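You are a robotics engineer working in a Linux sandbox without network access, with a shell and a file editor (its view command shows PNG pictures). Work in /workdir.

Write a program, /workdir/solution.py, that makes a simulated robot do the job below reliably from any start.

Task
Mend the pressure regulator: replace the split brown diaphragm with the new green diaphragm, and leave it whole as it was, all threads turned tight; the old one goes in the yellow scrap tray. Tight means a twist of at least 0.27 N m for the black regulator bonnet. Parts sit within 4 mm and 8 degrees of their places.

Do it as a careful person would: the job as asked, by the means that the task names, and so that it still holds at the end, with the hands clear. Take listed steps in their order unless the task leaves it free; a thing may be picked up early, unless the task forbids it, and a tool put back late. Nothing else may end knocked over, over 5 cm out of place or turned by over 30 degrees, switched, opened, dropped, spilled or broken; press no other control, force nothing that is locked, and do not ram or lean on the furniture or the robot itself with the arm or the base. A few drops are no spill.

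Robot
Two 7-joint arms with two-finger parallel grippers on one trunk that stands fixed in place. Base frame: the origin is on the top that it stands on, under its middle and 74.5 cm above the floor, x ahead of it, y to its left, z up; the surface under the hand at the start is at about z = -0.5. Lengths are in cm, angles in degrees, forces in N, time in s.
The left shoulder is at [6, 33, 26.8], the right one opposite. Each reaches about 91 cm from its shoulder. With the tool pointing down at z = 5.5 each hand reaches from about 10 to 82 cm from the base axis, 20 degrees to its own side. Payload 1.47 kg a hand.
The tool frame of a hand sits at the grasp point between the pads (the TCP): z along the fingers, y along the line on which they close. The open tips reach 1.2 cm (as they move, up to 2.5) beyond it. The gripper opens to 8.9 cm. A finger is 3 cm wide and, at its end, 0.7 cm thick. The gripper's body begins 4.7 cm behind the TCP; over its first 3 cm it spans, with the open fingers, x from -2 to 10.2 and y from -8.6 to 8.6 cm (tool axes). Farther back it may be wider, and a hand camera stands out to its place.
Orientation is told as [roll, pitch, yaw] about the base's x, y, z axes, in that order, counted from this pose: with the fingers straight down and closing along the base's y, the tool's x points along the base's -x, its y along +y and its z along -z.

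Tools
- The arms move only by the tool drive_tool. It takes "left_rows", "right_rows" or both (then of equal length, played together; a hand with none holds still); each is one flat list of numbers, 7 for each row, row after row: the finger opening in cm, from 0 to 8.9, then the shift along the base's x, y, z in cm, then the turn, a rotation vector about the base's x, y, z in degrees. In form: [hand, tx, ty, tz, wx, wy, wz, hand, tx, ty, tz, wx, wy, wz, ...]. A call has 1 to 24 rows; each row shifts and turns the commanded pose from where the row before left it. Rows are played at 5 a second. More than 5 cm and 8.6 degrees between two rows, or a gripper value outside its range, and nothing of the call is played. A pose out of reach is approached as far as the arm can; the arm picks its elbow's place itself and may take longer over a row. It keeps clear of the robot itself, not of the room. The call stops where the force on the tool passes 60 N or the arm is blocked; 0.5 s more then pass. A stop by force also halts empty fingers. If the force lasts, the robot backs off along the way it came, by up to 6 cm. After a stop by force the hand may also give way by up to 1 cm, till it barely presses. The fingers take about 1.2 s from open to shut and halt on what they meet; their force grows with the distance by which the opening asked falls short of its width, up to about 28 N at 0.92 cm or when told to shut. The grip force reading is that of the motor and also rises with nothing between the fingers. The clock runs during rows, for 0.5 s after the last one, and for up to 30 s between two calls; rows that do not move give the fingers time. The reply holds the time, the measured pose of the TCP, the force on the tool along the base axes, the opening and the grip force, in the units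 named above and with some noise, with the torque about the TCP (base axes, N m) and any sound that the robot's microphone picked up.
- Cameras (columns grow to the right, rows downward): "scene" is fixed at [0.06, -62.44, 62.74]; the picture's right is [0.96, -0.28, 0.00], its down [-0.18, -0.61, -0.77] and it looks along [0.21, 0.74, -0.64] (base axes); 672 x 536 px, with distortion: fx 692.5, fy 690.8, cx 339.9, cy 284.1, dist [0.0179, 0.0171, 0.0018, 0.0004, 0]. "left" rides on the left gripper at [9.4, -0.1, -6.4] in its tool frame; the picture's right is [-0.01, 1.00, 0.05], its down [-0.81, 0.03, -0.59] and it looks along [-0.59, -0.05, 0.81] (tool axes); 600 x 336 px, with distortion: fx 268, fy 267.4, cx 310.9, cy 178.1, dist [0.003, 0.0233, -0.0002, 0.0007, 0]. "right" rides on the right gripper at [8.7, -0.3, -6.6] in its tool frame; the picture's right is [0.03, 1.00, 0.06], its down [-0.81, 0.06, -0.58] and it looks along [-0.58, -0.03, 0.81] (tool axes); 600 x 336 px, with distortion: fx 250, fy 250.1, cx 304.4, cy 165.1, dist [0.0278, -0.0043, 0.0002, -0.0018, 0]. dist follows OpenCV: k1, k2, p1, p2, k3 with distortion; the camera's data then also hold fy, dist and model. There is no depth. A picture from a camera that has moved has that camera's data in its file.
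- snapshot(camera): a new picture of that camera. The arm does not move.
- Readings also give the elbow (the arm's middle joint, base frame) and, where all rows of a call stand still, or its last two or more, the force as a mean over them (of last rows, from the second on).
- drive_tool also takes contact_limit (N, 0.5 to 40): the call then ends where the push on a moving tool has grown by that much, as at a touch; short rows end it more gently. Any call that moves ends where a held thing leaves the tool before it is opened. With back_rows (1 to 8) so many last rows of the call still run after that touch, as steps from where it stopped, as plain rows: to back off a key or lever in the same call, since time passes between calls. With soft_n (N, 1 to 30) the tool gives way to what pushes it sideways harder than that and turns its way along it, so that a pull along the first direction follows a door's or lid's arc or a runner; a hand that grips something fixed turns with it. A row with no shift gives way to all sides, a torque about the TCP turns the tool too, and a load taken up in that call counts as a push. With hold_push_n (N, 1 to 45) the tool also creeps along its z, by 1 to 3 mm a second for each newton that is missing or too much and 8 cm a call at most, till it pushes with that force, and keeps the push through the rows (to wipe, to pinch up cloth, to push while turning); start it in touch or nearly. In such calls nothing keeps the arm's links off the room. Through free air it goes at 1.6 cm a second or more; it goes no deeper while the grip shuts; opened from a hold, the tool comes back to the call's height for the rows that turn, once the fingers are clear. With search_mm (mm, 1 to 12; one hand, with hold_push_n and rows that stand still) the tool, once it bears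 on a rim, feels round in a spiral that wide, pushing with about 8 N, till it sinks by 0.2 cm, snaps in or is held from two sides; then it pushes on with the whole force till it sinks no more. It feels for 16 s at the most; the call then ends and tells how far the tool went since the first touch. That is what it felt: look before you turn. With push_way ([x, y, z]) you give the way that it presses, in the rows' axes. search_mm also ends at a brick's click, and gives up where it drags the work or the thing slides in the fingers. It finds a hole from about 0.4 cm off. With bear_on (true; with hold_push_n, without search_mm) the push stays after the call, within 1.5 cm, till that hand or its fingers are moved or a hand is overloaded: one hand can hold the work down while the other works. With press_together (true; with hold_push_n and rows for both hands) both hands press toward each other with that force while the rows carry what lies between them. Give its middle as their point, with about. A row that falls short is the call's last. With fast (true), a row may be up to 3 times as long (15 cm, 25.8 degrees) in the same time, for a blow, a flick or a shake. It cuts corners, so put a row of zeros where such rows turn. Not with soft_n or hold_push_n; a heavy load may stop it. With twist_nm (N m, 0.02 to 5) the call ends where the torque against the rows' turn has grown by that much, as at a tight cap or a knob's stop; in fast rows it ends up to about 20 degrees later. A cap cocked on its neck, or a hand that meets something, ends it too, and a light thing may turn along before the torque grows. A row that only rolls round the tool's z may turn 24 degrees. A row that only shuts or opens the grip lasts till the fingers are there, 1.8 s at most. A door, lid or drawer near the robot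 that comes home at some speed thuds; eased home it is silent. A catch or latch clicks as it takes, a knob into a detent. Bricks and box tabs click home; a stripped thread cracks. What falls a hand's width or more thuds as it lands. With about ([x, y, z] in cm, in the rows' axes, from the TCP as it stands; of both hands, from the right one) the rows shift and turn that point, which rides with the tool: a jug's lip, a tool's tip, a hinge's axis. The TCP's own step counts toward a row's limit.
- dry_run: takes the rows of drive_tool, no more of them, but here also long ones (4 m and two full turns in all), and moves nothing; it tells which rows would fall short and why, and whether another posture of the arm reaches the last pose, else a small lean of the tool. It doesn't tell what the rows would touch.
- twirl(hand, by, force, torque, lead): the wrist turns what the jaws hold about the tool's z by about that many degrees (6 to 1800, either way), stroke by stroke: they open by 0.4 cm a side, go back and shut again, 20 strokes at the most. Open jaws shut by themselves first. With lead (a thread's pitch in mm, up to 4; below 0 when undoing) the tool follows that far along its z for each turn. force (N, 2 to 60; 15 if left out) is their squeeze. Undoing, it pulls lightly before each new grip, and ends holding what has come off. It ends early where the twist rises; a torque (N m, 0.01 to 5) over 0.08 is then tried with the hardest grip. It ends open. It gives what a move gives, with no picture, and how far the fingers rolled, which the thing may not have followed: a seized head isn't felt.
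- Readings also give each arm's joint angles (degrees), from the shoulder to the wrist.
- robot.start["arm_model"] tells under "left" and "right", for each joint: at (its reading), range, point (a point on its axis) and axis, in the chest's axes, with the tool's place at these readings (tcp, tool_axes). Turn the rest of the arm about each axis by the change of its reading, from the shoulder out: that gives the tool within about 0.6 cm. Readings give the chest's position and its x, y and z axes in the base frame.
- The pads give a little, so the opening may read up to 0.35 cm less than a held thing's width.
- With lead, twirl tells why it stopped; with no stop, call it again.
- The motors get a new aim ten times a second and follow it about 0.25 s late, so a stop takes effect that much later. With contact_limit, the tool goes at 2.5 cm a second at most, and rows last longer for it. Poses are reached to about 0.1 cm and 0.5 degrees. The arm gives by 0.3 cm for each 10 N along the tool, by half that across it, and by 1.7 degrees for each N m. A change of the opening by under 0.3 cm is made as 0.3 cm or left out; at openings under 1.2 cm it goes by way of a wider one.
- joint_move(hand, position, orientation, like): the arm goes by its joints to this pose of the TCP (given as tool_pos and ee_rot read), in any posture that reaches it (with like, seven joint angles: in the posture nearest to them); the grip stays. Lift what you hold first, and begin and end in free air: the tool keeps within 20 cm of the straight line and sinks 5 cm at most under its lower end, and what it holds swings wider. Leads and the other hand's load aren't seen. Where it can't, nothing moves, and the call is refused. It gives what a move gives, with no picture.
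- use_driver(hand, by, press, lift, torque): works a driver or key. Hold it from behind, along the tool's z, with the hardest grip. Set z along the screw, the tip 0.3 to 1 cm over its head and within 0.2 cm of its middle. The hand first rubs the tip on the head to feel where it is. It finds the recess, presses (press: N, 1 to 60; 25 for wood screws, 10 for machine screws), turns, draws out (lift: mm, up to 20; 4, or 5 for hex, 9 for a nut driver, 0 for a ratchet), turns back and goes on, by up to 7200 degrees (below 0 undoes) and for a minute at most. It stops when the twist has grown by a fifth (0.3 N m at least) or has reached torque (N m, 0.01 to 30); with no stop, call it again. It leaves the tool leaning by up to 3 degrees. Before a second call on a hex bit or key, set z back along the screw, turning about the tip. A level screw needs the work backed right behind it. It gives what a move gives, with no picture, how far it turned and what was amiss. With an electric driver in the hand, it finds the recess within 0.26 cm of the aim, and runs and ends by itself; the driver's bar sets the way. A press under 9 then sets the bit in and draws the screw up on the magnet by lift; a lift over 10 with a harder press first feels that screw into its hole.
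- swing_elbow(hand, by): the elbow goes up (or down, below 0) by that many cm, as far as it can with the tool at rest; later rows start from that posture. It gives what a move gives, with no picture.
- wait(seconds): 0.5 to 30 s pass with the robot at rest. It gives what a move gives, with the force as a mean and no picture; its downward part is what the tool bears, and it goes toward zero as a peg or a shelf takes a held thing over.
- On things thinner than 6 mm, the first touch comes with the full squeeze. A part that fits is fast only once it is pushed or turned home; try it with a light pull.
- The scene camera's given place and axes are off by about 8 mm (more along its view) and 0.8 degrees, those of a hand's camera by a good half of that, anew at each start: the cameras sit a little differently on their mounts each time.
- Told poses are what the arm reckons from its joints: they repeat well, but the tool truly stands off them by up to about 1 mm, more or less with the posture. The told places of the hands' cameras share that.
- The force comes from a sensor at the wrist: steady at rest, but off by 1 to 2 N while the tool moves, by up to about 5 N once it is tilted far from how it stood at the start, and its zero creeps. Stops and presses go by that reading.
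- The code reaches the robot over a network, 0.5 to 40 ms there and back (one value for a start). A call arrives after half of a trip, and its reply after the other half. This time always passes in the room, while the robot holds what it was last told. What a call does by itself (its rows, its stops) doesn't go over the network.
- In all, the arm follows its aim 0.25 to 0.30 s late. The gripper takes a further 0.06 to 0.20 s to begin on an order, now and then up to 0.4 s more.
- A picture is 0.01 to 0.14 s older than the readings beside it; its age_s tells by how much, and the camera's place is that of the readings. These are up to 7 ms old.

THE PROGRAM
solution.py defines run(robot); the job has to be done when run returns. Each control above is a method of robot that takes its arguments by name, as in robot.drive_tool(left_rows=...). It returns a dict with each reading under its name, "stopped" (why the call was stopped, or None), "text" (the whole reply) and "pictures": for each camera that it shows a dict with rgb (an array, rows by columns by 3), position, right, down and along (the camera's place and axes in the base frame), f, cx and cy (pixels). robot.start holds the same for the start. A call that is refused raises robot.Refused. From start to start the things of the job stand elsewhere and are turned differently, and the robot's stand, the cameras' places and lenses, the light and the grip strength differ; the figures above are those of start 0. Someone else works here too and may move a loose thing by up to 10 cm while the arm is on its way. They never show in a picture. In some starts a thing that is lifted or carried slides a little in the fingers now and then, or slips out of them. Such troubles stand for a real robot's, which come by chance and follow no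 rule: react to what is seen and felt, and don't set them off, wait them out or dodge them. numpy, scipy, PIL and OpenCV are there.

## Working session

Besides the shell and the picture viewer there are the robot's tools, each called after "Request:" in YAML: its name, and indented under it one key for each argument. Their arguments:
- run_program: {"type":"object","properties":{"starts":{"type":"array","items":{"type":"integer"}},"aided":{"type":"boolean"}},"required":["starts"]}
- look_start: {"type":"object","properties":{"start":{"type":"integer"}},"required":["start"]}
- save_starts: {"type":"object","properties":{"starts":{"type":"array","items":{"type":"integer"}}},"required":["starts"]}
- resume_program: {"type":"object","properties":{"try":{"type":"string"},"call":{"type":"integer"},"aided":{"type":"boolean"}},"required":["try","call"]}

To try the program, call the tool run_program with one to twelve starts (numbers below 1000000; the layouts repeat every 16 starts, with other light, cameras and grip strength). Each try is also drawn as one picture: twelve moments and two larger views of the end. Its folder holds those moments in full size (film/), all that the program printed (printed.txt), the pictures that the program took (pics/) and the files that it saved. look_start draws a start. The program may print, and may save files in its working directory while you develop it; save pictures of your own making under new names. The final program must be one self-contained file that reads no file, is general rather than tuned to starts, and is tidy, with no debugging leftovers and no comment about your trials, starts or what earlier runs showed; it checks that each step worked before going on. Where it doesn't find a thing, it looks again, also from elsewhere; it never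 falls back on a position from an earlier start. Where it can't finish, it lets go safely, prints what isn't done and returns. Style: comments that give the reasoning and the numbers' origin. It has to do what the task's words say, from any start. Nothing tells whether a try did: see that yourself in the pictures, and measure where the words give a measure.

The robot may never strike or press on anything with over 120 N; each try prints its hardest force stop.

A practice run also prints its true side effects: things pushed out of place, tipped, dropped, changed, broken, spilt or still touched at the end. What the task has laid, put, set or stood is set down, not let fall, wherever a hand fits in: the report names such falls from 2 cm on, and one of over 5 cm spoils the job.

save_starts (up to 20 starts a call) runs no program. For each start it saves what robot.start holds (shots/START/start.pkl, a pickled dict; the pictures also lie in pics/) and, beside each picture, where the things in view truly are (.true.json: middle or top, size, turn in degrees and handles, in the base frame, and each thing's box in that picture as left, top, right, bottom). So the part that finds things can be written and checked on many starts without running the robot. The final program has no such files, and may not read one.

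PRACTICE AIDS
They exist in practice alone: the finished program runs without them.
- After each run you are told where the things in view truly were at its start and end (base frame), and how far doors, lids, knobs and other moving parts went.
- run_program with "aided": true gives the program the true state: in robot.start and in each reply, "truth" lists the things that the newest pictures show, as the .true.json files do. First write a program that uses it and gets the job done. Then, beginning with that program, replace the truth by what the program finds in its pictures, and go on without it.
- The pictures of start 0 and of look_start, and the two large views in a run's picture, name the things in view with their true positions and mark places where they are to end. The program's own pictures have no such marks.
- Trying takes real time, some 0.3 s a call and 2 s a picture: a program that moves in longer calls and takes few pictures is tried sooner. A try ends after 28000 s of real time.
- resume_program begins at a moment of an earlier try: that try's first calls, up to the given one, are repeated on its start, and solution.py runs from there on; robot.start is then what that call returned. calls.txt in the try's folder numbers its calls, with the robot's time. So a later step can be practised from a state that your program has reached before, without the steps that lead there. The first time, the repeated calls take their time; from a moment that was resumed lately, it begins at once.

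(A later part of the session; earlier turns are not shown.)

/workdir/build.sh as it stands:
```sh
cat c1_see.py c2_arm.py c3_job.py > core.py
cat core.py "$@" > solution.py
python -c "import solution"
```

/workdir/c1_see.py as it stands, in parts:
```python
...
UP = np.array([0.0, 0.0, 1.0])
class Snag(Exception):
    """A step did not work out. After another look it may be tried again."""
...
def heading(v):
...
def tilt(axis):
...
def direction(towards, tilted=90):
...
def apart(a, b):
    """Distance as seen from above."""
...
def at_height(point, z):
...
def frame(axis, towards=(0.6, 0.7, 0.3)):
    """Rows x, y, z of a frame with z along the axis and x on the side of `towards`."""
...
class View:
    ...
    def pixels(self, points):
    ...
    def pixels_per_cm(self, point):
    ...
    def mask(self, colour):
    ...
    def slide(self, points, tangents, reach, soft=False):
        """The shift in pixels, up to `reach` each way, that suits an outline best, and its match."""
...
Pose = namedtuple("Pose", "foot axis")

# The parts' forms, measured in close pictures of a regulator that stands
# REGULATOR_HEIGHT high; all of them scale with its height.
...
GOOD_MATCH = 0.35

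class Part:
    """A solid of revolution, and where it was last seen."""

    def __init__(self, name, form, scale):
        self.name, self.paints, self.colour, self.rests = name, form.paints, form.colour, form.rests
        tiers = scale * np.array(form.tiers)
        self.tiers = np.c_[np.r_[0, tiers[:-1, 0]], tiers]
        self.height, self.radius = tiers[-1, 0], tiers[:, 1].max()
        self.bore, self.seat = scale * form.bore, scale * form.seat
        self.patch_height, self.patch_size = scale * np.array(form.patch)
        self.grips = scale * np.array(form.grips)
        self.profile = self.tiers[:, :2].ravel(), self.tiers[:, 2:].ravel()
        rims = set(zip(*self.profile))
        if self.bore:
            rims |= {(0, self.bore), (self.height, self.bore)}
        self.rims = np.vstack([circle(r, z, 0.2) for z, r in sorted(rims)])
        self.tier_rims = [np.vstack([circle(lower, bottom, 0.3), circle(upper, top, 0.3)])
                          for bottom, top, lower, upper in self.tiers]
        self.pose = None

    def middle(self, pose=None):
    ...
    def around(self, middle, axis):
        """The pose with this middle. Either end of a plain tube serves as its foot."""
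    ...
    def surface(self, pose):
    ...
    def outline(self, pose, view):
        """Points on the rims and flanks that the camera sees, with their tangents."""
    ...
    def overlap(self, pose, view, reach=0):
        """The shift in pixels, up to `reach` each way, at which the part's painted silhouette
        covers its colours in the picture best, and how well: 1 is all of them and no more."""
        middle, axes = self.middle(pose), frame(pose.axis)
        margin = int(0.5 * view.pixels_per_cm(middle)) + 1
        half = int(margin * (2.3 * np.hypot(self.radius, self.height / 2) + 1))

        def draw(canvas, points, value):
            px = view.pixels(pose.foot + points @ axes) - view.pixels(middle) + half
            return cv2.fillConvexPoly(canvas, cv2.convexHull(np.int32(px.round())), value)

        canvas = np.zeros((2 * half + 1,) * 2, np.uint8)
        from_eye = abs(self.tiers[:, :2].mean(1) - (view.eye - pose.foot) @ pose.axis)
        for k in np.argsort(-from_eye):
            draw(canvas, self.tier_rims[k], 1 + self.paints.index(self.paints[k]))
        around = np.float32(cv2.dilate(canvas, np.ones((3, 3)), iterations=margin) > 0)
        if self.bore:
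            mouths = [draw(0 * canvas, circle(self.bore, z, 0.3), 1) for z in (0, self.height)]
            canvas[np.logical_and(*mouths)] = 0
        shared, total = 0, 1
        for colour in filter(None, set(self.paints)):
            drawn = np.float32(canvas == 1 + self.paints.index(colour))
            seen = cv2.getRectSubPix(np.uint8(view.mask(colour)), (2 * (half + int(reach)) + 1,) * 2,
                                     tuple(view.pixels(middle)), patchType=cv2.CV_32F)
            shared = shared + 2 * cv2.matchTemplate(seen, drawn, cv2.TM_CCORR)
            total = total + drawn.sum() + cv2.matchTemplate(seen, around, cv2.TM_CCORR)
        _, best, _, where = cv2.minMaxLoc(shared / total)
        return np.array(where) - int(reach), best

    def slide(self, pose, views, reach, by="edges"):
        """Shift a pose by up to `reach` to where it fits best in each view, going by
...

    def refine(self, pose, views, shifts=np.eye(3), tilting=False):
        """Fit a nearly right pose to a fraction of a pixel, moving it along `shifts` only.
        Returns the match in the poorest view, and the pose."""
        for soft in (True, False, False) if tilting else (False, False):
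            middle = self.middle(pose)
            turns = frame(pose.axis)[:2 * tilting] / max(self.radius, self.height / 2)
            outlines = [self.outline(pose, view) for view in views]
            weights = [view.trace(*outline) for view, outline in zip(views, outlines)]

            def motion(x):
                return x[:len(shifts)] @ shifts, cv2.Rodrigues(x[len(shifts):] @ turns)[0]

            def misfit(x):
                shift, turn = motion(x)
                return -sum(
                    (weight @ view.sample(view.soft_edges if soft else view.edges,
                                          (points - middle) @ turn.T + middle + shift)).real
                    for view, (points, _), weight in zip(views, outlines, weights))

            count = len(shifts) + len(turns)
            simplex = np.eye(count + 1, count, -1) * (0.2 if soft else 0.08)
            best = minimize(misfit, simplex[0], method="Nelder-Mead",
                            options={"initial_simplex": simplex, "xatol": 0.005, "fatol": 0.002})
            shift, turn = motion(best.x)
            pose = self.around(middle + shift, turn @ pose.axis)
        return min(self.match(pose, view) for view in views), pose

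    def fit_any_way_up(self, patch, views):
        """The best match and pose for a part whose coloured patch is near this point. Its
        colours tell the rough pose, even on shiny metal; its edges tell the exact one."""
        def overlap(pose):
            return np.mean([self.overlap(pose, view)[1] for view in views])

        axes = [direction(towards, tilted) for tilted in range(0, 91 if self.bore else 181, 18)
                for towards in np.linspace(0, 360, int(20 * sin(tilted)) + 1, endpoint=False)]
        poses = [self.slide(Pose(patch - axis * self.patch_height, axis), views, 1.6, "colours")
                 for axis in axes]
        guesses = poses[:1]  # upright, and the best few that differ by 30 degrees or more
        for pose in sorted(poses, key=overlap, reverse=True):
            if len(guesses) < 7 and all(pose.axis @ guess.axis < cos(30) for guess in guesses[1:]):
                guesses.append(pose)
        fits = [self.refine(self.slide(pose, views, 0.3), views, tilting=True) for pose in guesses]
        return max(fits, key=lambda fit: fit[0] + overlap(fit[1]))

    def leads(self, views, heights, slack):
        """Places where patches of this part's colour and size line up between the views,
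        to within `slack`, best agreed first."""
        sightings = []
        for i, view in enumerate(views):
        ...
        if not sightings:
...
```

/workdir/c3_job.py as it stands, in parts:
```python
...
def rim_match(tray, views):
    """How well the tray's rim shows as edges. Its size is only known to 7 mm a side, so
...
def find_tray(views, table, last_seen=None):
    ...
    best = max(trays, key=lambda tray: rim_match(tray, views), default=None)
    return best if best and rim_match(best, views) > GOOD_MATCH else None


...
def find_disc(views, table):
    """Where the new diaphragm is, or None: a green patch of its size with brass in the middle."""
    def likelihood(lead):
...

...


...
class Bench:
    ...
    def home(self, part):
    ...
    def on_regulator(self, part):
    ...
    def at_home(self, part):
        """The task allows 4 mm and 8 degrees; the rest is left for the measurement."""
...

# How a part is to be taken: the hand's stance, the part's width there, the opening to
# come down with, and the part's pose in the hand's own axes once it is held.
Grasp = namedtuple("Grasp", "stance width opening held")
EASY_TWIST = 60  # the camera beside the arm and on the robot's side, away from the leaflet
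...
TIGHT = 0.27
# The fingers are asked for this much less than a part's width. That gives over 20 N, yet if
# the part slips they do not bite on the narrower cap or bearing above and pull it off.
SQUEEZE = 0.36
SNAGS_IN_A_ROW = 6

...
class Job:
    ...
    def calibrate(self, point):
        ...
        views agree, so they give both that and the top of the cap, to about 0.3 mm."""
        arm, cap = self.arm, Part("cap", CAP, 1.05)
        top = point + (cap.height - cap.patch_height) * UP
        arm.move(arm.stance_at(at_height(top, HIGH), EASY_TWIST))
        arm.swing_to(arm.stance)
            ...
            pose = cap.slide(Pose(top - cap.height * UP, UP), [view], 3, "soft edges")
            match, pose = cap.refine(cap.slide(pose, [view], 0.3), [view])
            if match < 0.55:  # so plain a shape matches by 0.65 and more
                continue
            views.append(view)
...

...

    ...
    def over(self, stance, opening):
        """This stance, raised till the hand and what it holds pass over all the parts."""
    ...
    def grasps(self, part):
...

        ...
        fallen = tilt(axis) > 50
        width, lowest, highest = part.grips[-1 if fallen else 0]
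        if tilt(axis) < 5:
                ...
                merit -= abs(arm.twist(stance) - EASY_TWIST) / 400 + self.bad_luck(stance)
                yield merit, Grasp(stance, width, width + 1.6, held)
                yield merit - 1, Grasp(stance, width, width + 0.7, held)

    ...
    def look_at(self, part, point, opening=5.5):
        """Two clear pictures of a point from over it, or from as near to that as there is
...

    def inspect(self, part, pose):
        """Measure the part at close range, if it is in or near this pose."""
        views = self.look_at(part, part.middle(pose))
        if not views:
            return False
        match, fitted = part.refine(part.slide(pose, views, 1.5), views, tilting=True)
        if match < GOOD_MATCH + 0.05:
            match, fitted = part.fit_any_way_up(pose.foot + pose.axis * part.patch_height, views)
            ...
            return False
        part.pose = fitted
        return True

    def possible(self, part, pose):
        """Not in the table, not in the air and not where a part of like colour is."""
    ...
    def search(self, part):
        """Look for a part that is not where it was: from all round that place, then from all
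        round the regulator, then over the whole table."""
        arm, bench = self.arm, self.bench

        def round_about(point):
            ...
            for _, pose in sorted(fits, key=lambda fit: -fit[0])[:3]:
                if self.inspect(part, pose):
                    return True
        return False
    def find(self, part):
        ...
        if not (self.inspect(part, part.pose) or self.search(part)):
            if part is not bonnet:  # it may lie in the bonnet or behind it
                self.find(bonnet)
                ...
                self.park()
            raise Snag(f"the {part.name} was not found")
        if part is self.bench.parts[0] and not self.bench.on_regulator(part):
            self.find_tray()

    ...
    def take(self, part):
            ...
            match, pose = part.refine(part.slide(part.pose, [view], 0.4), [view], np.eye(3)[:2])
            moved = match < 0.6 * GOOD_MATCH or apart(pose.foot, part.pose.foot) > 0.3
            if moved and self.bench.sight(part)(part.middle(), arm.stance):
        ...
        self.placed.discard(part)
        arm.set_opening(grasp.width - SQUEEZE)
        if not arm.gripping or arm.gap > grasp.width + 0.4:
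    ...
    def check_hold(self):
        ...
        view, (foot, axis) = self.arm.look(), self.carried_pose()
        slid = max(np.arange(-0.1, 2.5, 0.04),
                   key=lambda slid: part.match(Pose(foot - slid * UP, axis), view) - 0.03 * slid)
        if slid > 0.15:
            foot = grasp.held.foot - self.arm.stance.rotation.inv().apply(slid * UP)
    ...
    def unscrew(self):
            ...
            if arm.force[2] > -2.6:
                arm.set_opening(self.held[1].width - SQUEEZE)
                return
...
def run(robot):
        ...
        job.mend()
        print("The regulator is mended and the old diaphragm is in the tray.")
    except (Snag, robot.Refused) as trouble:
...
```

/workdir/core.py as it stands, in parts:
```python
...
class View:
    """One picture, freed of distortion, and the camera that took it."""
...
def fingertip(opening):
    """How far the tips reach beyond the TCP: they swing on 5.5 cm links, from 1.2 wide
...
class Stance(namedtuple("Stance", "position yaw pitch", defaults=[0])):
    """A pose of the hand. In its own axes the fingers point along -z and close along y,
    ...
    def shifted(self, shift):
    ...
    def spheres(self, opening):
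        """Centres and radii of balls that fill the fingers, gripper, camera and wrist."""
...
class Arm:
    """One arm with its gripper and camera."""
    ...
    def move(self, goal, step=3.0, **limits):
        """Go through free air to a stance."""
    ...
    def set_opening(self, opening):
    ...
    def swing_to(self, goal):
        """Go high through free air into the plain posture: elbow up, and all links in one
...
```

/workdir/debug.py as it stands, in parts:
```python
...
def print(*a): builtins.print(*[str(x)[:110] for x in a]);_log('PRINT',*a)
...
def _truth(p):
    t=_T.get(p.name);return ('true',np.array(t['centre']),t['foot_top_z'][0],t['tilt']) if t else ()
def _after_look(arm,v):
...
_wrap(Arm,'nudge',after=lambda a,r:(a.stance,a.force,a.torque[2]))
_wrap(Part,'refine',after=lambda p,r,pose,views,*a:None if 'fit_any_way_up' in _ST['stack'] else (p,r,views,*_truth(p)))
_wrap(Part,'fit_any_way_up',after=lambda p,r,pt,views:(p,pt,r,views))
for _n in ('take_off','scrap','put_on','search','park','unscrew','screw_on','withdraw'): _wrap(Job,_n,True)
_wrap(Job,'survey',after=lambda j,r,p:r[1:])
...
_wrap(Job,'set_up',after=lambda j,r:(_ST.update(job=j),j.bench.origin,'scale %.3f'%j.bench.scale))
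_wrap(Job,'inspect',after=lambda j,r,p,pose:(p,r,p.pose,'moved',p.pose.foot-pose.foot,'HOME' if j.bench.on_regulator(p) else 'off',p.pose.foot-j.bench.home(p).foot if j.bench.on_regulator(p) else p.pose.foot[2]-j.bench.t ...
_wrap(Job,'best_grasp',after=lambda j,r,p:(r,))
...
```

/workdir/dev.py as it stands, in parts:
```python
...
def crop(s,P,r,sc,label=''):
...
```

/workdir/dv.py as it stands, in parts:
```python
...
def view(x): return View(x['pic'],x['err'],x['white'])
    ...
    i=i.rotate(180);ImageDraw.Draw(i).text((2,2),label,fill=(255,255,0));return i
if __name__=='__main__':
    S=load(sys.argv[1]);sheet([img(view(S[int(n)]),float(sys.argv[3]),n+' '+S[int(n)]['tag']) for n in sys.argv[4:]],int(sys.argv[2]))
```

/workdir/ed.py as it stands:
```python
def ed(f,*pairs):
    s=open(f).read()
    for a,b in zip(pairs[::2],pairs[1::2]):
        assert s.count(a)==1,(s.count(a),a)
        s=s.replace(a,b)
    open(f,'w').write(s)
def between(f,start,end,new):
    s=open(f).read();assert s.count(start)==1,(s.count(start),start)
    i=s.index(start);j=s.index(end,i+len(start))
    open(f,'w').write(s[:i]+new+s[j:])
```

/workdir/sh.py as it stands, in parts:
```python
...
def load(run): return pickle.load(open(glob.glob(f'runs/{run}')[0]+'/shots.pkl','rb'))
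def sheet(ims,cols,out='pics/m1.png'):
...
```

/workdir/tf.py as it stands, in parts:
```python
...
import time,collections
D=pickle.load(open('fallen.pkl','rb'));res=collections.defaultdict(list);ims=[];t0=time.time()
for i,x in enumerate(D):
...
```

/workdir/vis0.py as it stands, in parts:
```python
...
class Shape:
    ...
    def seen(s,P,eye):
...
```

View /workdir/pics/m1.png

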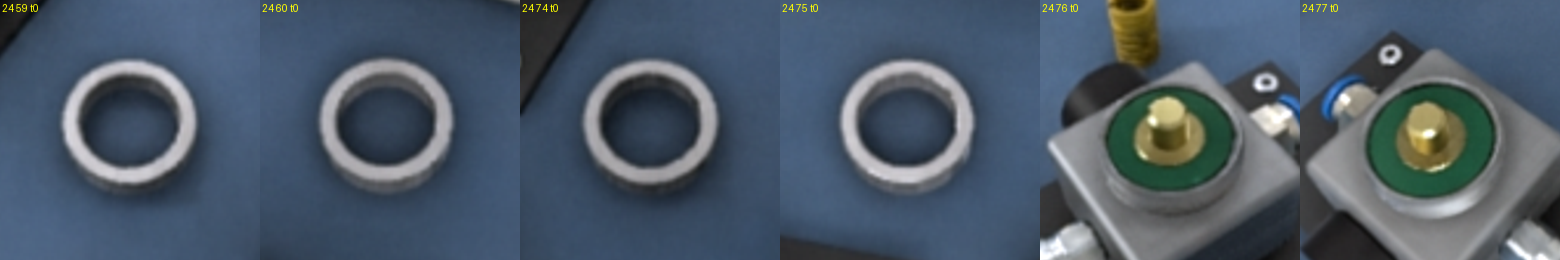

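```bash
cd /workdir && cat > e4.py <<'E'
from ed import *
ed('c1_see.py','''    def leads(self, views, heights, slack):''','''    def locate(self, pose, views):
        """The best match and pose for a part that is thought to be within 1.5 cm of this one."""
        starts = [self.slide(pose, views, 1.5),
                  self.slide(self.slide(pose, views, 1.5, "colours"), views, 0.3)]
        match, fitted = self.refine(best_of(self.refine(start, views) for start in starts)[1],
                                    views, tilting=True)
        if match < self.good_match + 0.1:
            patch = pose.foot + pose.axis * self.patch_height
            match, fitted = best_of([(match, fitted), self.fit_any_way_up(patch, views)])
        # The tilt is the least sure thing about a fit, so one that the part can rest at
        # is taken wherever it suits the pictures nearly as well.
        rest = min(self.rests, key=lambda rest: abs(tilt(fitted.axis) - rest))
        resting = self.around(self.middle(fitted), direction(heading(fitted.axis), rest))
        resting = self.refine(self.slide(resting, views, 0.3), views)
        return resting if resting[0] > 0.88 * match else (match, fitted)

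    def leads(self, views, heights, slack):''',
'''class Part:
''','''def best_of(fits):
    """Of (match, pose) pairs, the one that matches best."""
    return max(fits, key=lambda fit: fit[0])


class Part:
''','''        tiers = scale * np.array(form.tiers)
''','''        self.good_match = form.good_match
        tiers = scale * np.array(form.tiers)
''')
between('c1_see.py',"# The parts' forms, measured",'def best_of','''# The parts' forms, measured in close pictures of a regulator whose cap tops out at 12.8 cm.
# All lengths scale with that height.
#   tiers       (top, lower radius, upper radius) from the foot up
#   bore        radius of the hole through it
#   paints      each tier's colour, where it has a telling one
#   patch       the colour that it is spotted by, that colour's height on it, and its size
#   seat        height of its foot above the table when it is in its place
#   grips       (width, opening to ask, lowest, highest): where the pads may hold it, the first
#               from above, the last when it has fallen over. 0.9 under the width is the full
#               squeeze; there is less of it where the jaws would bite on a narrower cap or
#               bearing if the part slid down, and where they would fold up the rubber.
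#   rests       the tilts at which it lies still on a flat top
#   good_match  between what the part matches by in plain view and what clutter reaches
Form = namedtuple("Form", "tiers bore paints patch seat grips rests good_match")
DIAPHRAGM = Form(
    tiers=[(0.25, 1.83, 1.83), (0.35, 1.02, 1.02), (1.45, 0.55, 0.55)], bore=0,
    paints=["green", "brass", "brass"], patch=("green", 0.25, 3.6), seat=5.3,
    grips=[(1.1, 0.25, 0.6, 1.5), (3.68, 3.15, 0, 0.25)], rests=(0, 137, 180), good_match=0.42)
FORMS = {
    "old diaphragm": DIAPHRAGM._replace(
        paints=["brown", "brass", "brass"], patch=("brown", 0.25, 3.6)),
    "new diaphragm": DIAPHRAGM,
    "slip ring": Form(
        tiers=[(1.05, 1.82, 1.82)], bore=1.44,
        paints=["grey"], patch=("grey", 0.7, 3.6), seat=5.5,
        grips=[(3.68, 2.75, 0.4, 1.0)], rests=(0, 90), good_match=0.5),
    "spring": Form(
        tiers=[(3.2, 0.92, 0.92)], bore=0.61,
        paints=["yellow"], patch=("yellow", 1.6, 3.0), seat=5.65,
        grips=[(1.92, 1.0, 1.65, 3.3), (1.92, 1.0, 1.4, 2.6)], rests=(0, 90), good_match=0.45),
    "spring seat": Form(
        tiers=[(0.65, 0.55, 0.55), (1.35, 1.12, 1.12), (1.62, 0.92, 0.92), (1.88, 0.92, 0.92),
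               (2.15, 0.92, 0.92), (3.4, 0.35, 0.35)], bore=0,
        paints=["brass", "brass", None, None, None, "brass"], patch=("brass", 1.6, 2.3), seat=8.4,
        grips=[(2.24, 1.84, 0.7, 1.4)], rests=(0, 49, 103), good_match=0.3),
    "bonnet": Form(
        tiers=[(2.0, 2.45, 2.45), (2.9, 2.45, 1.74), (6.3, 1.74, 1.74), (8.12, 1.35, 1.35)], bore=0,
        paints=["black", "black", "black", "red"], patch=("red", 7.3, 2.9), seat=4.7,
        grips=[(3.5, 2.75, 3.9, 6.3)], rests=(0, 99), good_match=0.42),
}
# The cap on its own. Its edge is chamfered, so the outline ends just under its top.
CAP = Form(tiers=[(1.8, 1.35, 1.35)], bore=0, paints=["red"], patch=("red", 1.0, 2.9), seat=11.02,
           grips=[], rests=(0,), good_match=0.65)


''')
ed('c1_see.py','''        self.name, self.paints, self.colour, self.rests = name, form.paints, form.colour, form.rests
        self.good_match = form.good_match
''','''        self.name, self.paints, self.colour = name, form.paints, form.patch[0]
        self.rests, self.good_match = form.rests, form.good_match
''','scale * np.array(form.patch)','scale * np.array(form.patch[1:])')
between('c3_job.py',"        match, fitted = part.refine(part.slide(pose, views, 1.5)","        part.pose = fitted",'''        match, fitted = part.locate(pose, views)
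        if match < part.good_match or not self.possible(part, fitted):
            return False
''')
ed('c3_job.py','rim_match(best, views) > GOOD_MATCH else None','rim_match(best, views) > 0.3 else None  # a bare top gives under 0.1',
'match < 0.6 * GOOD_MATCH','match < 0.6 * part.good_match',
'''# The fingers are asked for this much less than a part's width. That gives over 20 N, yet if
# the part slips they do not bite on the narrower cap or bearing above and pull it off.
SQUEEZE = 0.36
''','',
'''# How a part is to be taken: the hand's stance, the part's width there, the opening to
# come down with, and the part's pose in the hand's own axes once it is held.
Grasp = namedtuple("Grasp", "stance width opening held")''','''# How a part is to be taken: the hand's stance, the part's width there, the openings to come
# down with and to hold it with, and the part's pose in the hand's own axes once it is held.
Grasp = namedtuple("Grasp", "stance width opening shut held")''',
'width, lowest, highest = part.grips','width, shut, lowest, highest = part.grips',
'width + 1.6, held)','width + 1.6, shut, held)','width + 0.7, held)','width + 0.7, shut, held)',
'arm.set_opening(grasp.width - SQUEEZE)','arm.set_opening(grasp.shut)','self.held[1].width - SQUEEZE','self.held[1].shut',
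'''        arm, cap = self.arm, Part("cap", CAP, 1.05)
        top = point + (cap.height - cap.patch_height) * UP
''','''        arm, cap = self.arm, Part("cap", CAP, 1.05)
        top = point + (cap.height - cap.patch_height) * UP
''',
'''            match, pose = cap.refine(cap.slide(pose, [view], 0.3), [view])
            if match < 0.55:  # so plain a shape matches by 0.65 and more
''','''            starts = [Pose(view.eye + k * (pose.foot - view.eye), UP) for k in (0.94, 1, 1.06)]  # sizes
            match, pose = best_of(cap.refine(cap.slide(start, [view], 0.3), [view]) for start in starts)
            if match < cap.good_match:
''',
'''        slid = max(np.arange(-0.1, 2.5, 0.04),
                   key=lambda slid: part.match(Pose(foot - slid * UP, axis), view) - 0.03 * slid)
''','''        between_pads = part.surface(grasp.held)[:, 2].max() + fingertip(grasp.width)
        slid = max(np.arange(-0.1, np.clip(between_pads, 0, 2.5), 0.04),
                   key=lambda slid: part.match(Pose(foot - slid * UP, axis), view) - 0.08 * slid)
''')
E
python e4.py; sh build.sh debug.py; cat > mk2.py <<'E'
# every pair of inspect pictures, with the truth
from dv import *
import re
out=[]
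for r in sorted(sum((glob.glob('runs/'+g) for g in sys.argv[1:]),[])):
    L=[l for l in open(f'{r}/log.txt') if 'set_up =>' in l]
    if not L: continue
    o=np.array(re.search(r'\[(.*)\]',L[0]).group(1).split(),float);s=float(L[0].split()[-1])
    S=[(i,x) for i,x in enumerate(load(r[5:])) if 'inspect' in x['tag']];seen=set()
    for (n,a),(_,b) in zip(S[::2],S[1::2]):
        k=re.findall(r'inspect:([^/]*)',a['tag'])[-1];key=(k,tuple(np.round(b['stance'][0][:2]/2)),str(b['T'].get(k,{}).get('tilt')))
        if key in seen: continue
        seen.add(key);out.append(dict(r=r[5:],n=n,k=k,T=b['T'],o=o,s=s,shots=[{q:x[q] for q in('pic','err','white','stance')} for x in(a,b)]))
pickle.dump(out,open('pairs.pkl','wb'));print(len(out))
E
python mk2.py '018*' '022*'; cat > tp.py <<'E'
from dv import *
import time,collections,multiprocessing as mp
cv2.setNumThreads(1)
D=pickle.load(open('pairs.pkl','rb'));F=pickle.load(open('fallen.pkl','rb'))
def err(p,pose,t):
    su=p.surface(pose);tt=t['tilt'];tt=min(tt,180-tt) if p.bore else tt
    if tt<3: return np.linalg.norm(pose.foot-at_height(t['centre'],t['foot_top_z'][0])),abs(tilt(pose.axis)-tt)
    return np.linalg.norm((su.max(0)+su.min(0))/2-t['centre']),abs(tilt(pose.axis)-tt)
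def job(a):
    kind,i=a;x=(F if kind=='fallen' else D)[i];rng=np.random.default_rng(i);V=[view(s) for s in x['shots']];k=x['k']
    if kind=='fallen':
        p=Part(k,FORMS[k],x['s']);m,pose=p.locate(p.around(x['t']['centre']+rng.normal(0,.3,3),UP),V) if k!='bonnet' else (1,None)
        return (k,kind,i,m,*err(p,pose,x['t'])) if pose else None
    t=x['T'].get(k)
    if not t or 3<t['tilt']<177 or apart(t['centre'],x['shots'][0]['stance'][0])>1.5: return None
    foot=at_height(t['centre'],t['foot_top_z'][0]);home=apart(foot,x['o'])<1
    if kind=='neg':
        names=list(FORMS);c=names[names.index(k)+1:] if home else [n for n in names if n!=k]
        if home and k=='new diaphragm':c=c+['old diaphragm']
        if not c: return None
        k2=c[rng.integers(len(c))] if i%2 else c[0];p=Part(k2,FORMS[k2],x['s']);m,pose=p.locate(Pose(x['o']+p.seat*UP if home else foot,UP),V)
        return k2,kind,i,m,k,home
    p=Part(k,FORMS[k],x['s']);m,pose=p.locate(Pose(foot+rng.normal(0,.1 if home else .4,3),UP),V)
    return (k,'home' if home else 'off',i,m,*err(p,pose,t))
if __name__=='__main__':
    J=[(kind,i) for kind in sys.argv[1:] for i in range(len(F if kind=='fallen' else D))];t0=time.time()
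    R=collections.defaultdict(list)
    for r in mp.Pool(2).map(job,J,4):
        if r:R[r[:2]].append(r[2:])
    for k in sorted(R):
        a=R[k]
        if k[1]=='neg': print(k,len(a),['%d:%.2f %s%s'%(i,m,o,'@' if h else '') for i,m,o,h in sorted(a,key=lambda r:-r[1])[:6]]);continue
        lim=(.5,10) if k[1]=='fallen' else (.3,3);ok=[r for r in a if r[2]<lim[0] and r[3]<lim[1]]
        print(k,len(a),np.percentile([r[1] for r in ok],[0,10,50]).round(2),'bad',['%d:%.2f e%.1f t%.0f'%r for r in a if r not in ok])
    print(time.time()-t0)
E
OMP_NUM_THREADS=1 timeout 570 python tp.py pos fallen
```

```text
322
('bonnet', 'home') 18 [0.58 0.59 0.64] bad []
('bonnet', 'off') 25 [0.58 0.63 0.67] bad []
('new diaphragm', 'home') 23 [0.61 0.63 0.66] bad []
('new diaphragm', 'off') 25 [0.66 0.71 0.78] bad []
('old diaphragm', 'fallen') 27 [0.43 0.49 0.69] bad []
('old diaphragm', 'home') 23 [0.59 0.61 0.63] bad []
('old diaphragm', 'off') 28 [0.56 0.57 0.61] bad ['239:0.75 e0.3 t0']
('slip ring', 'fallen') 8 [0.47 0.48 0.53] bad ['9:0.65 e0.2 t10', '11:0.65 e0.1 t10', '41:0.35 e0.3 t37', '44:0.42 e2.2 t37']
('slip ring', 'home') 26 [0.55 0.57 0.63] bad []
('slip ring', 'off') 25 [0.67 0.67 0.71] bad []
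('spring', 'fallen') 26 [0.46 0.63 0.67] bad ['12:0.04 e4.1 t55', '20:0.63 e0.5 t70', '32:0.68 e0.3 t18', '45:0.21 e1.2 t59', '49:0.00 e3.2 t15', '53:0.00 e1.4 t13', '55:0.26 e1.5 t21']
('spring', 'home') 24 [0.56 0.59 0.65] bad []
('spring', 'off') 25 [0.72 0.74 0.76] bad []
('spring seat', 'fallen') 8 [0.42 0.43 0.46] bad []
('spring seat', 'home') 24 [0.42 0.44 0.49] bad []
('spring seat', 'off') 23 [0.37 0.45 0.47] bad []
62.51230335235596
```

```bash
cd /workdir && OMP_NUM_THREADS=1 timeout 570 python tp.py neg
```

```text
('bonnet', 'neg') 56 ['73:0.21 slip ring', '315:0.21 new diaphragm@', '144:0.20 spring seat@', '160:0.19 spring seat@', '279:0.19 spring seat@', '293:0.18 spring seat@']
('new diaphragm', 'neg') 42 ['148:0.58 old diaphragm', '297:0.56 old diaphragm', '191:0.55 old diaphragm', '204:0.50 old diaphragm@', '120:0.50 old diaphragm@', '220:0.49 old diaphragm@']
('old diaphragm', 'neg') 73 ['207:0.56 new diaphragm', '150:0.56 new diaphragm', '18:0.55 new diaphragm', '206:0.55 new diaphragm', '314:0.54 new diaphragm', '6:0.53 new diaphragm']
('slip ring', 'neg') 27 ['242:0.29 new diaphragm@', '194:0.27 new diaphragm@', '84:0.27 new diaphragm@', '124:0.26 new diaphragm@', '96:0.25 new diaphragm@', '56:0.24 new diaphragm@']
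('spring', 'neg') 34 ['205:0.36 old diaphragm', '129:0.32 old diaphragm', '135:0.32 old diaphragm', '223:0.28 new diaphragm@', '52:0.28 slip ring@', '80:0.28 slip ring@']
('spring seat', 'neg') 39 ['83:0.49 new diaphragm', '285:0.49 new diaphragm', '118:0.47 spring@', '79:0.45 spring@', '119:0.45 slip ring@', '202:0.45 spring@']
296.49272656440735
```

```bash
cd /workdir && python - <<'E'
from ed import *
between('c1_see.py','        shared, total = 0, 1\n','        return np.array(where)','''        agreement = 1  # over the colours, a geometric mean by area: none of them may be missing
        for colour in filter(None, set(self.paints)):
            drawn = np.float32(canvas == 1 + self.paints.index(colour))
            seen = cv2.getRectSubPix(np.uint8(view.mask(colour)), (2 * (half + int(reach)) + 1,) * 2,
                                     tuple(view.pixels(middle)), patchType=cv2.CV_32F)
            shared = cv2.matchTemplate(seen, drawn, cv2.TM_CCORR)
            total = drawn.sum() + cv2.matchTemplate(seen, around, cv2.TM_CCORR)
            agreement *= np.maximum(2 * shared / (total + 1), 0.01) ** drawn[canvas > 0].mean()
        _, best, _, where = cv2.minMaxLoc(agreement)
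''')
E
sh build.sh debug.py; OMP_NUM_THREADS=1 timeout 570 python tp.py pos fallen neg; cat > tv.py <<'E'
from tp import *
ims=[]
for i in map(int,sys.argv[1:]):
    x=F[i];rng=np.random.default_rng(i);V=[view(s) for s in x['shots']];k=x['k'];c=np.array(x['t']['centre'])
    p=Part(k,FORMS[k],x['s']);m,pose=p.locate(p.around(c+rng.normal(0,.3,3),UP),V)
    for v in V:
        rad=3.2*v.pixels_per_cm(c);ims.append(img(v,75/rad,'%d t%d'%(i,x['t']['tilt']),over=[p.outline(pose,v)[0]],crop=(c,rad),gain=1.4))
sheet(ims,8)
E
python tv.py 9 41 44 12 20 32 45 49 53 55
```

```text
('bonnet', 'home') 18 [0.57 0.59 0.64] bad []
('bonnet', 'neg') 56 ['99:0.18 spring', '243:0.18 slip ring', '62:0.18 spring seat@', '293:0.18 spring seat@', '161:0.18 spring@', '299:0.17 new diaphragm']
('bonnet', 'off') 25 [0.54 0.62 0.67] bad []
('new diaphragm', 'home') 23 [0.61 0.63 0.66] bad []
('new diaphragm', 'neg') 42 ['148:0.18 old diaphragm', '297:0.17 old diaphragm', '191:0.17 old diaphragm', '204:0.16 old diaphragm@', '120:0.16 old diaphragm@', '81:0.15 old diaphragm@']
('new diaphragm', 'off') 25 [0.67 0.72 0.77] bad []
('old diaphragm', 'fallen') 27 [0.41 0.48 0.69] bad []
('old diaphragm', 'home') 23 [0.59 0.61 0.63] bad []
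('old diaphragm', 'neg') 73 ['207:0.18 new diaphragm', '206:0.18 new diaphragm', '150:0.17 new diaphragm', '314:0.17 new diaphragm', '268:0.17 new diaphragm', '222:0.17 new diaphragm']
('old diaphragm', 'off') 28 [0.6  0.61 0.65] bad ['239:0.74 e0.3 t0']
('slip ring', 'fallen') 8 [0.47 0.48 0.53] bad ['9:0.65 e0.2 t10', '11:0.65 e0.1 t10', '41:0.35 e0.3 t37', '44:0.42 e2.2 t37']
('slip ring', 'home') 26 [0.55 0.57 0.63] bad []
('slip ring', 'neg') 27 ['242:0.29 new diaphragm@', '194:0.27 new diaphragm@', '84:0.27 new diaphragm@', '124:0.26 new diaphragm@', '96:0.25 new diaphragm@', '56:0.24 new diaphragm@']
('slip ring', 'off') 25 [0.67 0.67 0.71] bad []
('spring', 'fallen') 26 [0.46 0.63 0.67] bad ['12:0.04 e4.1 t55', '20:0.63 e0.5 t70', '32:0.68 e0.3 t18', '45:0.21 e1.2 t59', '49:0.04 e1.6 t59', '53:0.06 e1.2 t43', '55:0.26 e1.5 t21']
('spring', 'home') 24 [0.56 0.59 0.65] bad []
('spring', 'neg') 34 ['205:0.36 old diaphragm', '129:0.32 old diaphragm', '135:0.32 old diaphragm', '223:0.28 new diaphragm@', '52:0.28 slip ring@', '80:0.28 slip ring@']
('spring', 'off') 25 [0.72 0.74 0.76] bad []
('spring seat', 'fallen') 8 [0.48 0.48 0.48] bad ['25:0.40 e1.0 t85', '26:0.42 e0.6 t102', '27:0.41 e0.6 t102', '33:0.39 e0.9 t105', '34:0.41 e0.8 t105', '35:0.43 e0.8 t105', '36:0.37 e0.9 t105']
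('spring seat', 'home') 24 [0.48 0.5  0.54] bad []
('spring seat', 'neg') 39 ['118:0.47 spring@', '257:0.44 spring', '83:0.43 new diaphragm', '285:0.43 new diaphragm', '59:0.43 spring', '26:0.42 spring@']
('spring seat', 'off') 23 [0.47 0.51 0.54] bad []
369.01891016960144
20 (1200, 450)
```

View /workdir/pics/m1.png

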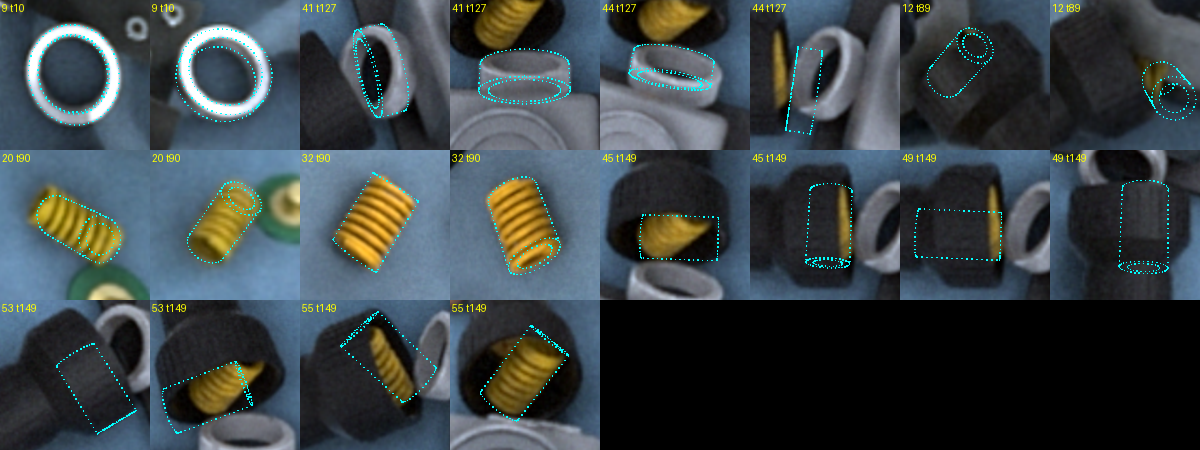

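```bash
cd /workdir && cat > e5.py <<'E'
from ed import *
ed('c1_see.py',
'''    def refine(self, pose, views, shifts=np.eye(3), tilting=False):
        """Fit a nearly right pose to a fraction of a pixel, moving it along `shifts` only.
        Returns the match in the poorest view, and the pose."""
        for soft in (True, False, False) if tilting else (False, False):
            middle = self.middle(pose)
            turns = frame(pose.axis)[:2 * tilting] / max(self.radius, self.height / 2)
''','''    def refine(self, pose, views, shifts=np.eye(3), turns=np.zeros((0, 3))):
        """Fit a nearly right pose to a fraction of a pixel, moving it along `shifts` and about
        `turns` only. Returns the match in the poorest view, and the pose."""
        turns = turns / max(self.radius, self.height / 2)
        for soft in (True, False, False) if len(turns) else (False, False):
            middle = self.middle(pose)
''',
'''        fits = [self.refine(self.slide(pose, views, 0.3), views, tilting=True) for pose in guesses]
''','''        fits = [self.refine(self.slide(pose, views, 0.3), views, turns=frame(pose.axis)[:2])
                for pose in guesses]
''',
'''                                    views, tilting=True)
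        if match < self.good_match + 0.1:
''','''                                    views, turns=frame(pose.axis)[:2])
        if match < self.good_match + 0.17 or tilt(fitted.axis) > 10:
''',
'''self.refine(self.slide(resting, views, 0.3), views)
''','''self.refine(self.slide(resting, views, 0.3), views, turns=UP[None])
''')
between('c3_job.py','    def inspect(self, part, pose):','    def possible','''    def inspect(self, part, pose):
        """The match and the pose that a close look gives, if the part is in or near this pose."""
        views = self.look_at(part, part.middle(pose))
        match, pose = part.locate(pose, views) if views else (0, pose)
        return match * self.possible(part, pose), pose

''')
ed('c3_job.py','''        """Look for a part that is not where it was: from all round that place, then from all
        round the regulator, then over the whole table."""
        arm, bench = self.arm, self.bench
''','''        """Yields poses that a part may be in: first where it was, then what can be seen from
        all round that place, from all round the regulator, and from over the whole table."""
        arm, bench = self.arm, self.bench
        yield part.pose
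''')
between('c3_job.py','''                if self.inspect(part, pose):
                    return True''','''            if part is not bonnet:''','''                yield pose

    def find(self, part):
        """Measure where a part is. A doubtful match only counts once the search is through."""
        bonnet = self.bench.parts[-1]
        match, pose = 0, None
        for guess in self.search(part):
            match, pose = best_of([(match, pose), self.inspect(part, guess)])
            if match > part.good_match:
                break
        if match < 0.8 * part.good_match:
''')
ed('c3_job.py','''            raise Snag(f"the {part.name} was not found")
''','''            raise Snag(f"the {part.name} was not found")
        part.pose = pose
''')
ed('debug.py',"(p,r,p.pose,'moved',p.pose.foot-pose.foot,'HOME' if j.bench.on_regulator(p) else 'off',p.pose.foot-j.bench.home(p).foot if j.bench.on_regulator(p) else p.pose.foot[2]-j.bench.table))",
"None if r[0] else (p,'impossible'))\n_wrap(Part,'locate',after=lambda p,r,pose,views:(p,r,views,*_truth(p)))\n_wrap(Job,'find',after=lambda j,r,p:(p,'NOT HOME',p.pose.foot-j.bench.home(p).foot) if j.bench.on_regulator(p) and not j.bench.at_home(p) else None)",
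"None if 'fit_any_way_up' in _ST['stack']","None if {'fit_any_way_up','locate'}&set(_ST['stack'])","after=lambda p,r,pt,views:(p,pt,r,views))","after=lambda p,r,pt,views:None if 'locate' in _ST['stack'] or r[0]<.15 else (p,r,views))","'search',","")
E
python e5.py; sh build.sh debug.py; OMP_NUM_THREADS=1 timeout 570 python tp.py pos fallen; sed -n 316,319p runs/022_start30/calls.txt | cut -c1-250; python - <<'E'
from t9 import *
for r,st in (('022_start30',Stance(np.array([43.27,-12.29,2.74]),-271,0)),('022_start34',Stance(np.array([49.77,-16.67,2.57]),-280,0))):
    S,b=bench(r);t=[x['T'] for x in S if 'survey' in x['tag']][-1]['leaflet'];print(t,S[-1]['T']['leaflet']['centre'])
    tree=cKDTree(b.fixed)
    for z in (0,3,6):
        c,rad=st.shifted(z*UP).spheres(2.8);d=tree.query(c)[0]-rad;k=d.argsort()[:3];print(z,d[k].round(1),[(c[j].round(1),rad[j]) for j in k])
E
```

```text
('bonnet', 'home') 18 [0.57 0.59 0.64] bad []
('bonnet', 'off') 25 [0.55 0.62 0.67] bad []
('new diaphragm', 'home') 23 [0.61 0.63 0.66] bad []
('new diaphragm', 'off') 25 [0.67 0.72 0.77] bad []
('old diaphragm', 'fallen') 27 [0.42 0.48 0.69] bad []
('old diaphragm', 'home') 23 [0.59 0.61 0.63] bad []
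('old diaphragm', 'off') 28 [0.6  0.61 0.65] bad ['239:0.74 e0.3 t0']
('slip ring', 'fallen') 8 [0.47 0.48 0.53] bad ['9:0.65 e0.2 t10', '11:0.65 e0.1 t10', '41:0.35 e0.3 t37', '44:0.40 e2.2 t37']
('slip ring', 'home') 26 [0.55 0.57 0.63] bad []
('slip ring', 'off') 25 [0.66 0.67 0.71] bad []
('spring', 'fallen') 26 [0.46 0.63 0.67] bad ['12:0.05 e3.8 t50', '45:0.20 e1.5 t59', '49:0.04 e1.6 t59', '53:0.06 e1.2 t44', '55:0.26 e1.5 t21']
('spring', 'home') 24 [0.56 0.59 0.65] bad []
('spring', 'off') 25 [0.72 0.74 0.76] bad []
('spring seat', 'fallen') 8 [0.43 0.44 0.48] bad []
('spring seat', 'home') 24 [0.49 0.5  0.54] bad []
('spring seat', 'off') 23 [0.47 0.51 0.54] bad []
79.16362881660461
316 368.8 s drive_tool
317 369.8 s drive_tool
318 373.6 s drive_tool
319 375.2 s drive_tool
{'name': 'regulator leaflet', 'centre': [48.0, 15.3, 13.9], 'size': [44.6, 20.4, 28.2], 'yaw': -92.0, 'tilt': 0, 'foot_top_z': [-0.2, 28.0]} [48.0, 15.3, 13.9]
0 [1.2 1.5 1.9] [(array([ 43.3, -12.3,  19.7]), np.float64(6.0)), (array([ 44.8, -12.3,  13.7]), np.float64(4.6)), (array([ 41.8, -12.3,  13.7]), np.float64(4.6))]
3 [1.6 2.  2.6] [(array([ 44.8, -12.3,  16.7]), np.float64(4.6)), (array([ 43.3, -12.3,  22.7]), np.float64(6.0)), (array([ 41.8, -12.3,  16.7]), np.float64(4.6))]
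6 [2.  3.1 3.3] [(array([ 44.8, -12.3,  19.7]), np.float64(4.6)), (array([ 43.3, -12.3,  25.7]), np.float64(6.0)), (array([ 46.1, -12.3,  15.9]), np.float64(2.8))]
{'name': 'regulator leaflet', 'centre': [50.9, 9.4, 13.0], 'size': [42.6, 19.5, 26.9], 'yaw': -83.0, 'tilt': 0, 'foot_top_z': [-0.5, 26.4]} [52.1, 9.6, 13.0]
0 [0.6 0.8 0.8] [(array([ 51.2, -16.9,  13.6]), np.float64(4.6)), (array([ 48.3, -16.4,  13.6]), np.float64(4.6)), (array([ 49.8, -16.7,  19.6]), np.float64(6.0))]
3 [1.  1.8 2. ] [(array([ 51.2, -16.9,  16.6]), np.float64(4.6)), (array([ 48.3, -16.4,  16.6]), np.float64(4.6)), (array([ 49.8, -16.7,  22.6]), np.float64(6.0))]
6 [1.8 2.6 2.6] [(array([ 51.2, -16.9,  19.6]), np.float64(4.6)), (array([ 48.2, -15.3,   6.5]), np.float64(0.45)), (array([ 47.8, -15.5,   8.4]), np.float64(0.8))]
```

```bash
cd /workdir && cat > probe.py <<'E'
def run(robot):
    import pickle
    print(robot.start['text'][:900])
    a=Arm(robot,'right')
    r=robot.snapshot(camera='scene');pickle.dump((r['pictures']['scene'],tuple(a.stance),a.gap),open('p.pkl','wb'))
    robot.snapshot(camera='right')
E
sh build.sh probe.py
```

```text
(no output)
```

Request:
resume_program:
  try: "022_start30"
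  call: 318

```text
start 30: the program ran to its end; ended at 374 s after 2 calls; force stops 0; side effects: wr leaflet is still touched; picture: runs/023_start30/film.png
truly, at the start (base frame, cm): new green diaphragm middle [43.2, -12.3, 0.6], turned 53.0 degrees; black regulator bonnet middle [22.2, 9.9, 8.5], turned -93.0 degrees; red adjusting cap middle [22.2, 9.9, 12.2], turned -93.0 degrees; yellow scrap tray top [21.9, -7.6, 0.2], turned 78.0 degrees; regulator leaflet middle [48.0, 15.3, 13.9], turned -92.0 degrees; yellow scrap tray middle [21.9, -7.6, 0.9], turned 78.0 degrees
truly, at the end (base frame, cm): new green diaphragm middle [43.2, -12.3, 0.6], turned 53.0 degrees; white slip ring middle [30.0, -15.1, 0.3], turned -126.0 degrees; yellow range spring middle [30.0, 21.0, 1.5], turned -97.0 degrees; brass spring seat middle [29.9, 1.0, 1.6], turned -107.0 degrees; thrust bearing middle [29.9, 1.0, 1.6], turned -107.0 degrees; black regulator bonnet middle [31.9, 10.6, 3.7], turned -16.0 degrees; red adjusting cap middle [31.9, 10.6, 7.4], turned -16.0 degrees; split brown diaphragm middle [22.1, -7.6, 1.0], turned -105.0 degrees; yellow scrap tray top [21.9, -7.6, 0.2], turned 78.0 degrees; yellow scrap tray middle [21.9, -7.6, 0.9], turned 78.0 degrees; regulator leaflet middle [48.0, 15.3, 13.9], turned -92.0 degrees
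time: 373.6
left_tool_pos: [-11.18, 57.57, 59.96]
left_ee_rot: [0.0, 0.0, -145.2]
left_wrist_force: [-0.2, 0.2, 0.0]
left_wrist_torque: [-0.03, -0.01, 0.0]
left_finger_gap: 8.88
left_gripper_force: 0.0
left_joint angles: [-119.7, -7.7, -4.1, 57.2, -0.7, 130.4, -89.5]
left_elbow: [5.0, 33.9, 56.5]
right_tool_pos: [43.27, -12.17, 5.75]
right_ee_rot: [0.1, -0.2, 89.0]
right_wrist_force: [-0.3, -0.2, 0.3]
right_wrist_torque: [0.01, -0.02, 0.03]
right_finger_gap: 2.69
right_gripper_force: 0.0
right_joint angles: [39.8, 9.4, -10.5, 137.6, 3.5, 33.2, 117.5]
right_elbow: [14.21, -27.41, 54.9]
right joints allow a turn about the tool's z of: [60.0, -300.0]
chest position: [-0.01, -0.01, 26.79]
chest axes: [[1.0, 0.0, 0.0], [0.0, 1.0, 0.0], [0.0, 0.0, 1.0]]
stopped in row 16 (right hand): the force on the tool changed by as much as was asked; the commanded pose now lies on the row's line, as far a
```

```bash
cd /workdir && ls runs/023_start30 runs/023_start30/film | head -30; python - <<'E'
from dv import *
pic,st,gap=pickle.load(open('runs/023_start30/p.pkl','rb'));st=Stance(*st);v=View(pic)
i=Image.fromarray(np.uint8(np.clip(v.rgb*1.3,0,255))).resize((672*3,536*3),Image.BICUBIC);j=i.copy();D=ImageDraw.Draw(j)
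for c,r in zip(*st.spheres(gap)):
    u,w=v.pixels(c)*3;q=r*v.pixels_per_cm(c)*3;D.ellipse((u-q,w-q,u+q,w+q),outline=(0,255,0))
u,w=v.pixels(st.position+14*UP)*3;box=(int(u-330),int(w-420),int(u+330),int(w+420))
sheet([i.crop(box),j.crop(box)],2)
E
```

```text
runs/023_start30:
calls.txt
film
film.png
p.pkl
pics
printed.txt
solution.py

runs/023_start30/film:
00_0s.png
01_25s.png
02_44s.png
03_71s.png
04_93s.png
05_116s.png
06_139s.png
07_176s.png
08_212s.png
09_265s.png
10_317s.png
11_374s.png
2 (1320, 840)
```

View /workdir/pics/m1.png

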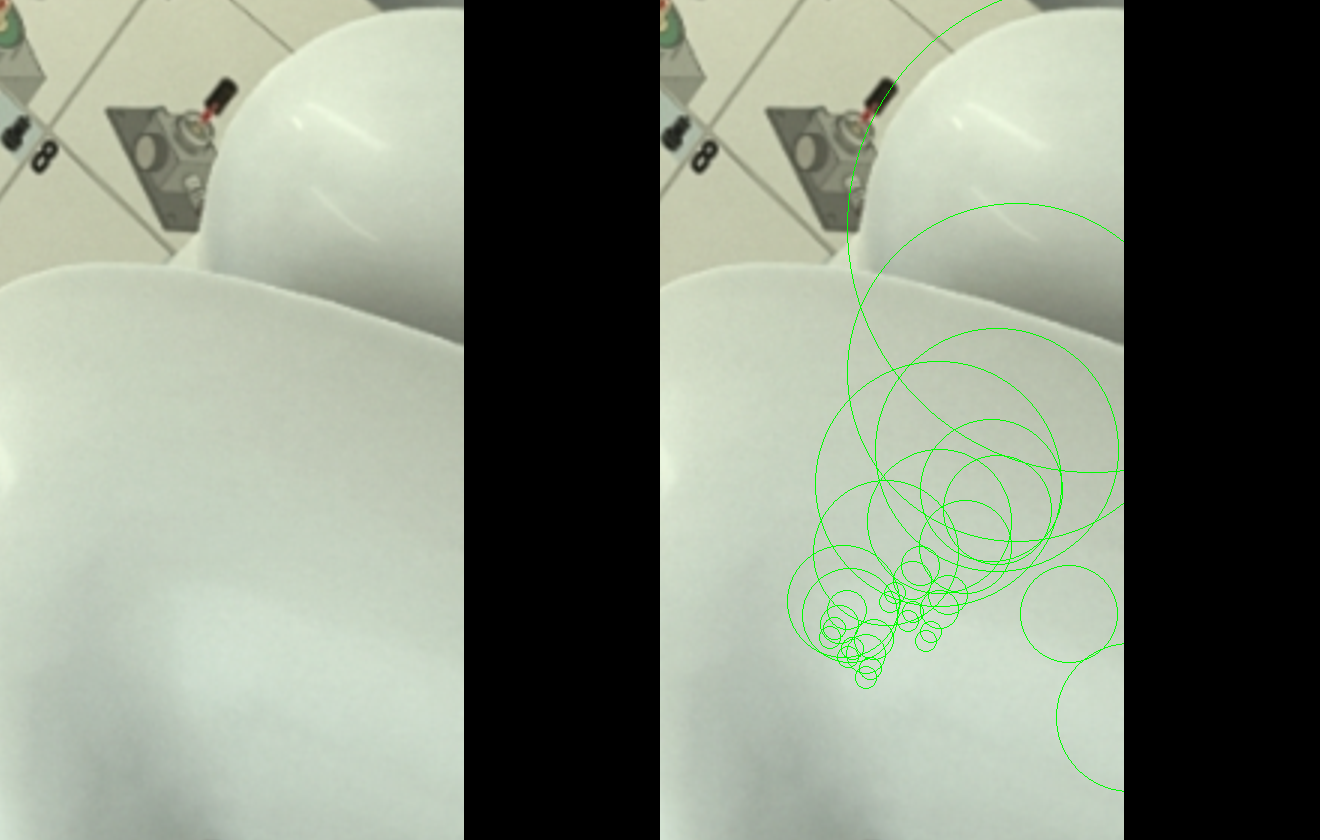

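```bash
cd /workdir && cat > probe.py <<'E'
def run(robot):
    import pickle
    l,r=Arm(robot,'left'),Arm(robot,'right');out=[]
    r.move(Stance(np.array([36.,-20,52]),0,0));r.swing_to(Stance(np.array([36.,-20,52]),90,0));r.move(Stance(np.array([36.,-14,52]),90,-62))
    l.swing_to(Stance(np.array([36.,8,31]),0,0))
    for yaw in (0,45,90,135,180,270):
        l.move(Stance(np.array([36.,8,31]),yaw,0));l.set_opening(2.8)
        out.append((robot.snapshot(camera='right')['pictures']['right'],tuple(l.stance),l.gap))
    pickle.dump(out,open('p.pkl','wb'))
E
sh build.sh probe.py
```

```text
(no output)
```

Request:
run_program:
  starts: [4]
  aided: true

```text
start 4: the program ran to its end; ended at 38 s after 24 calls; force stops 0; side effects: none; picture: runs/024_start4/film.png
truly, at the start (base frame, cm): new green diaphragm middle [22.0, -26.3, 0.6], turned 161.0 degrees; black regulator bonnet middle [37.5, -22.9, 8.3], turned -89.0 degrees; red adjusting cap middle [37.5, -22.9, 11.9], turned -89.0 degrees; yellow scrap tray top [44.3, -41.8, 0.3], turned -75.0 degrees; yellow scrap tray middle [44.3, -41.8, 0.9], turned -75.0 degrees; regulator leaflet middle [63.2, -31.4, 12.5], turned -88.0 degrees
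truly, at the end (base frame, cm): new green diaphragm middle [22.0, -26.3, 0.6], turned 161.0 degrees; black regulator bonnet middle [37.5, -22.9, 8.3], turned -89.0 degrees; red adjusting cap middle [37.5, -22.9, 11.9], turned -89.0 degrees; yellow scrap tray top [44.3, -41.8, 0.3], turned -75.0 degrees; red hose plug middle [36.8, 23.6, 0.6], turned -90.0 degrees; red hose plug middle [36.7, 28.5, 0.6], turned -96.0 degrees; red air hose middle [27.0, 26.4, 0.3]; yellow hose plug middle [37.4, 31.6, 0.6], turned -89.0 degrees; yellow air hose middle [27.6, 34.5, 0.3]; yellow hose plug middle [37.3, 37.6, 0.6], turned -89.0 degrees
```

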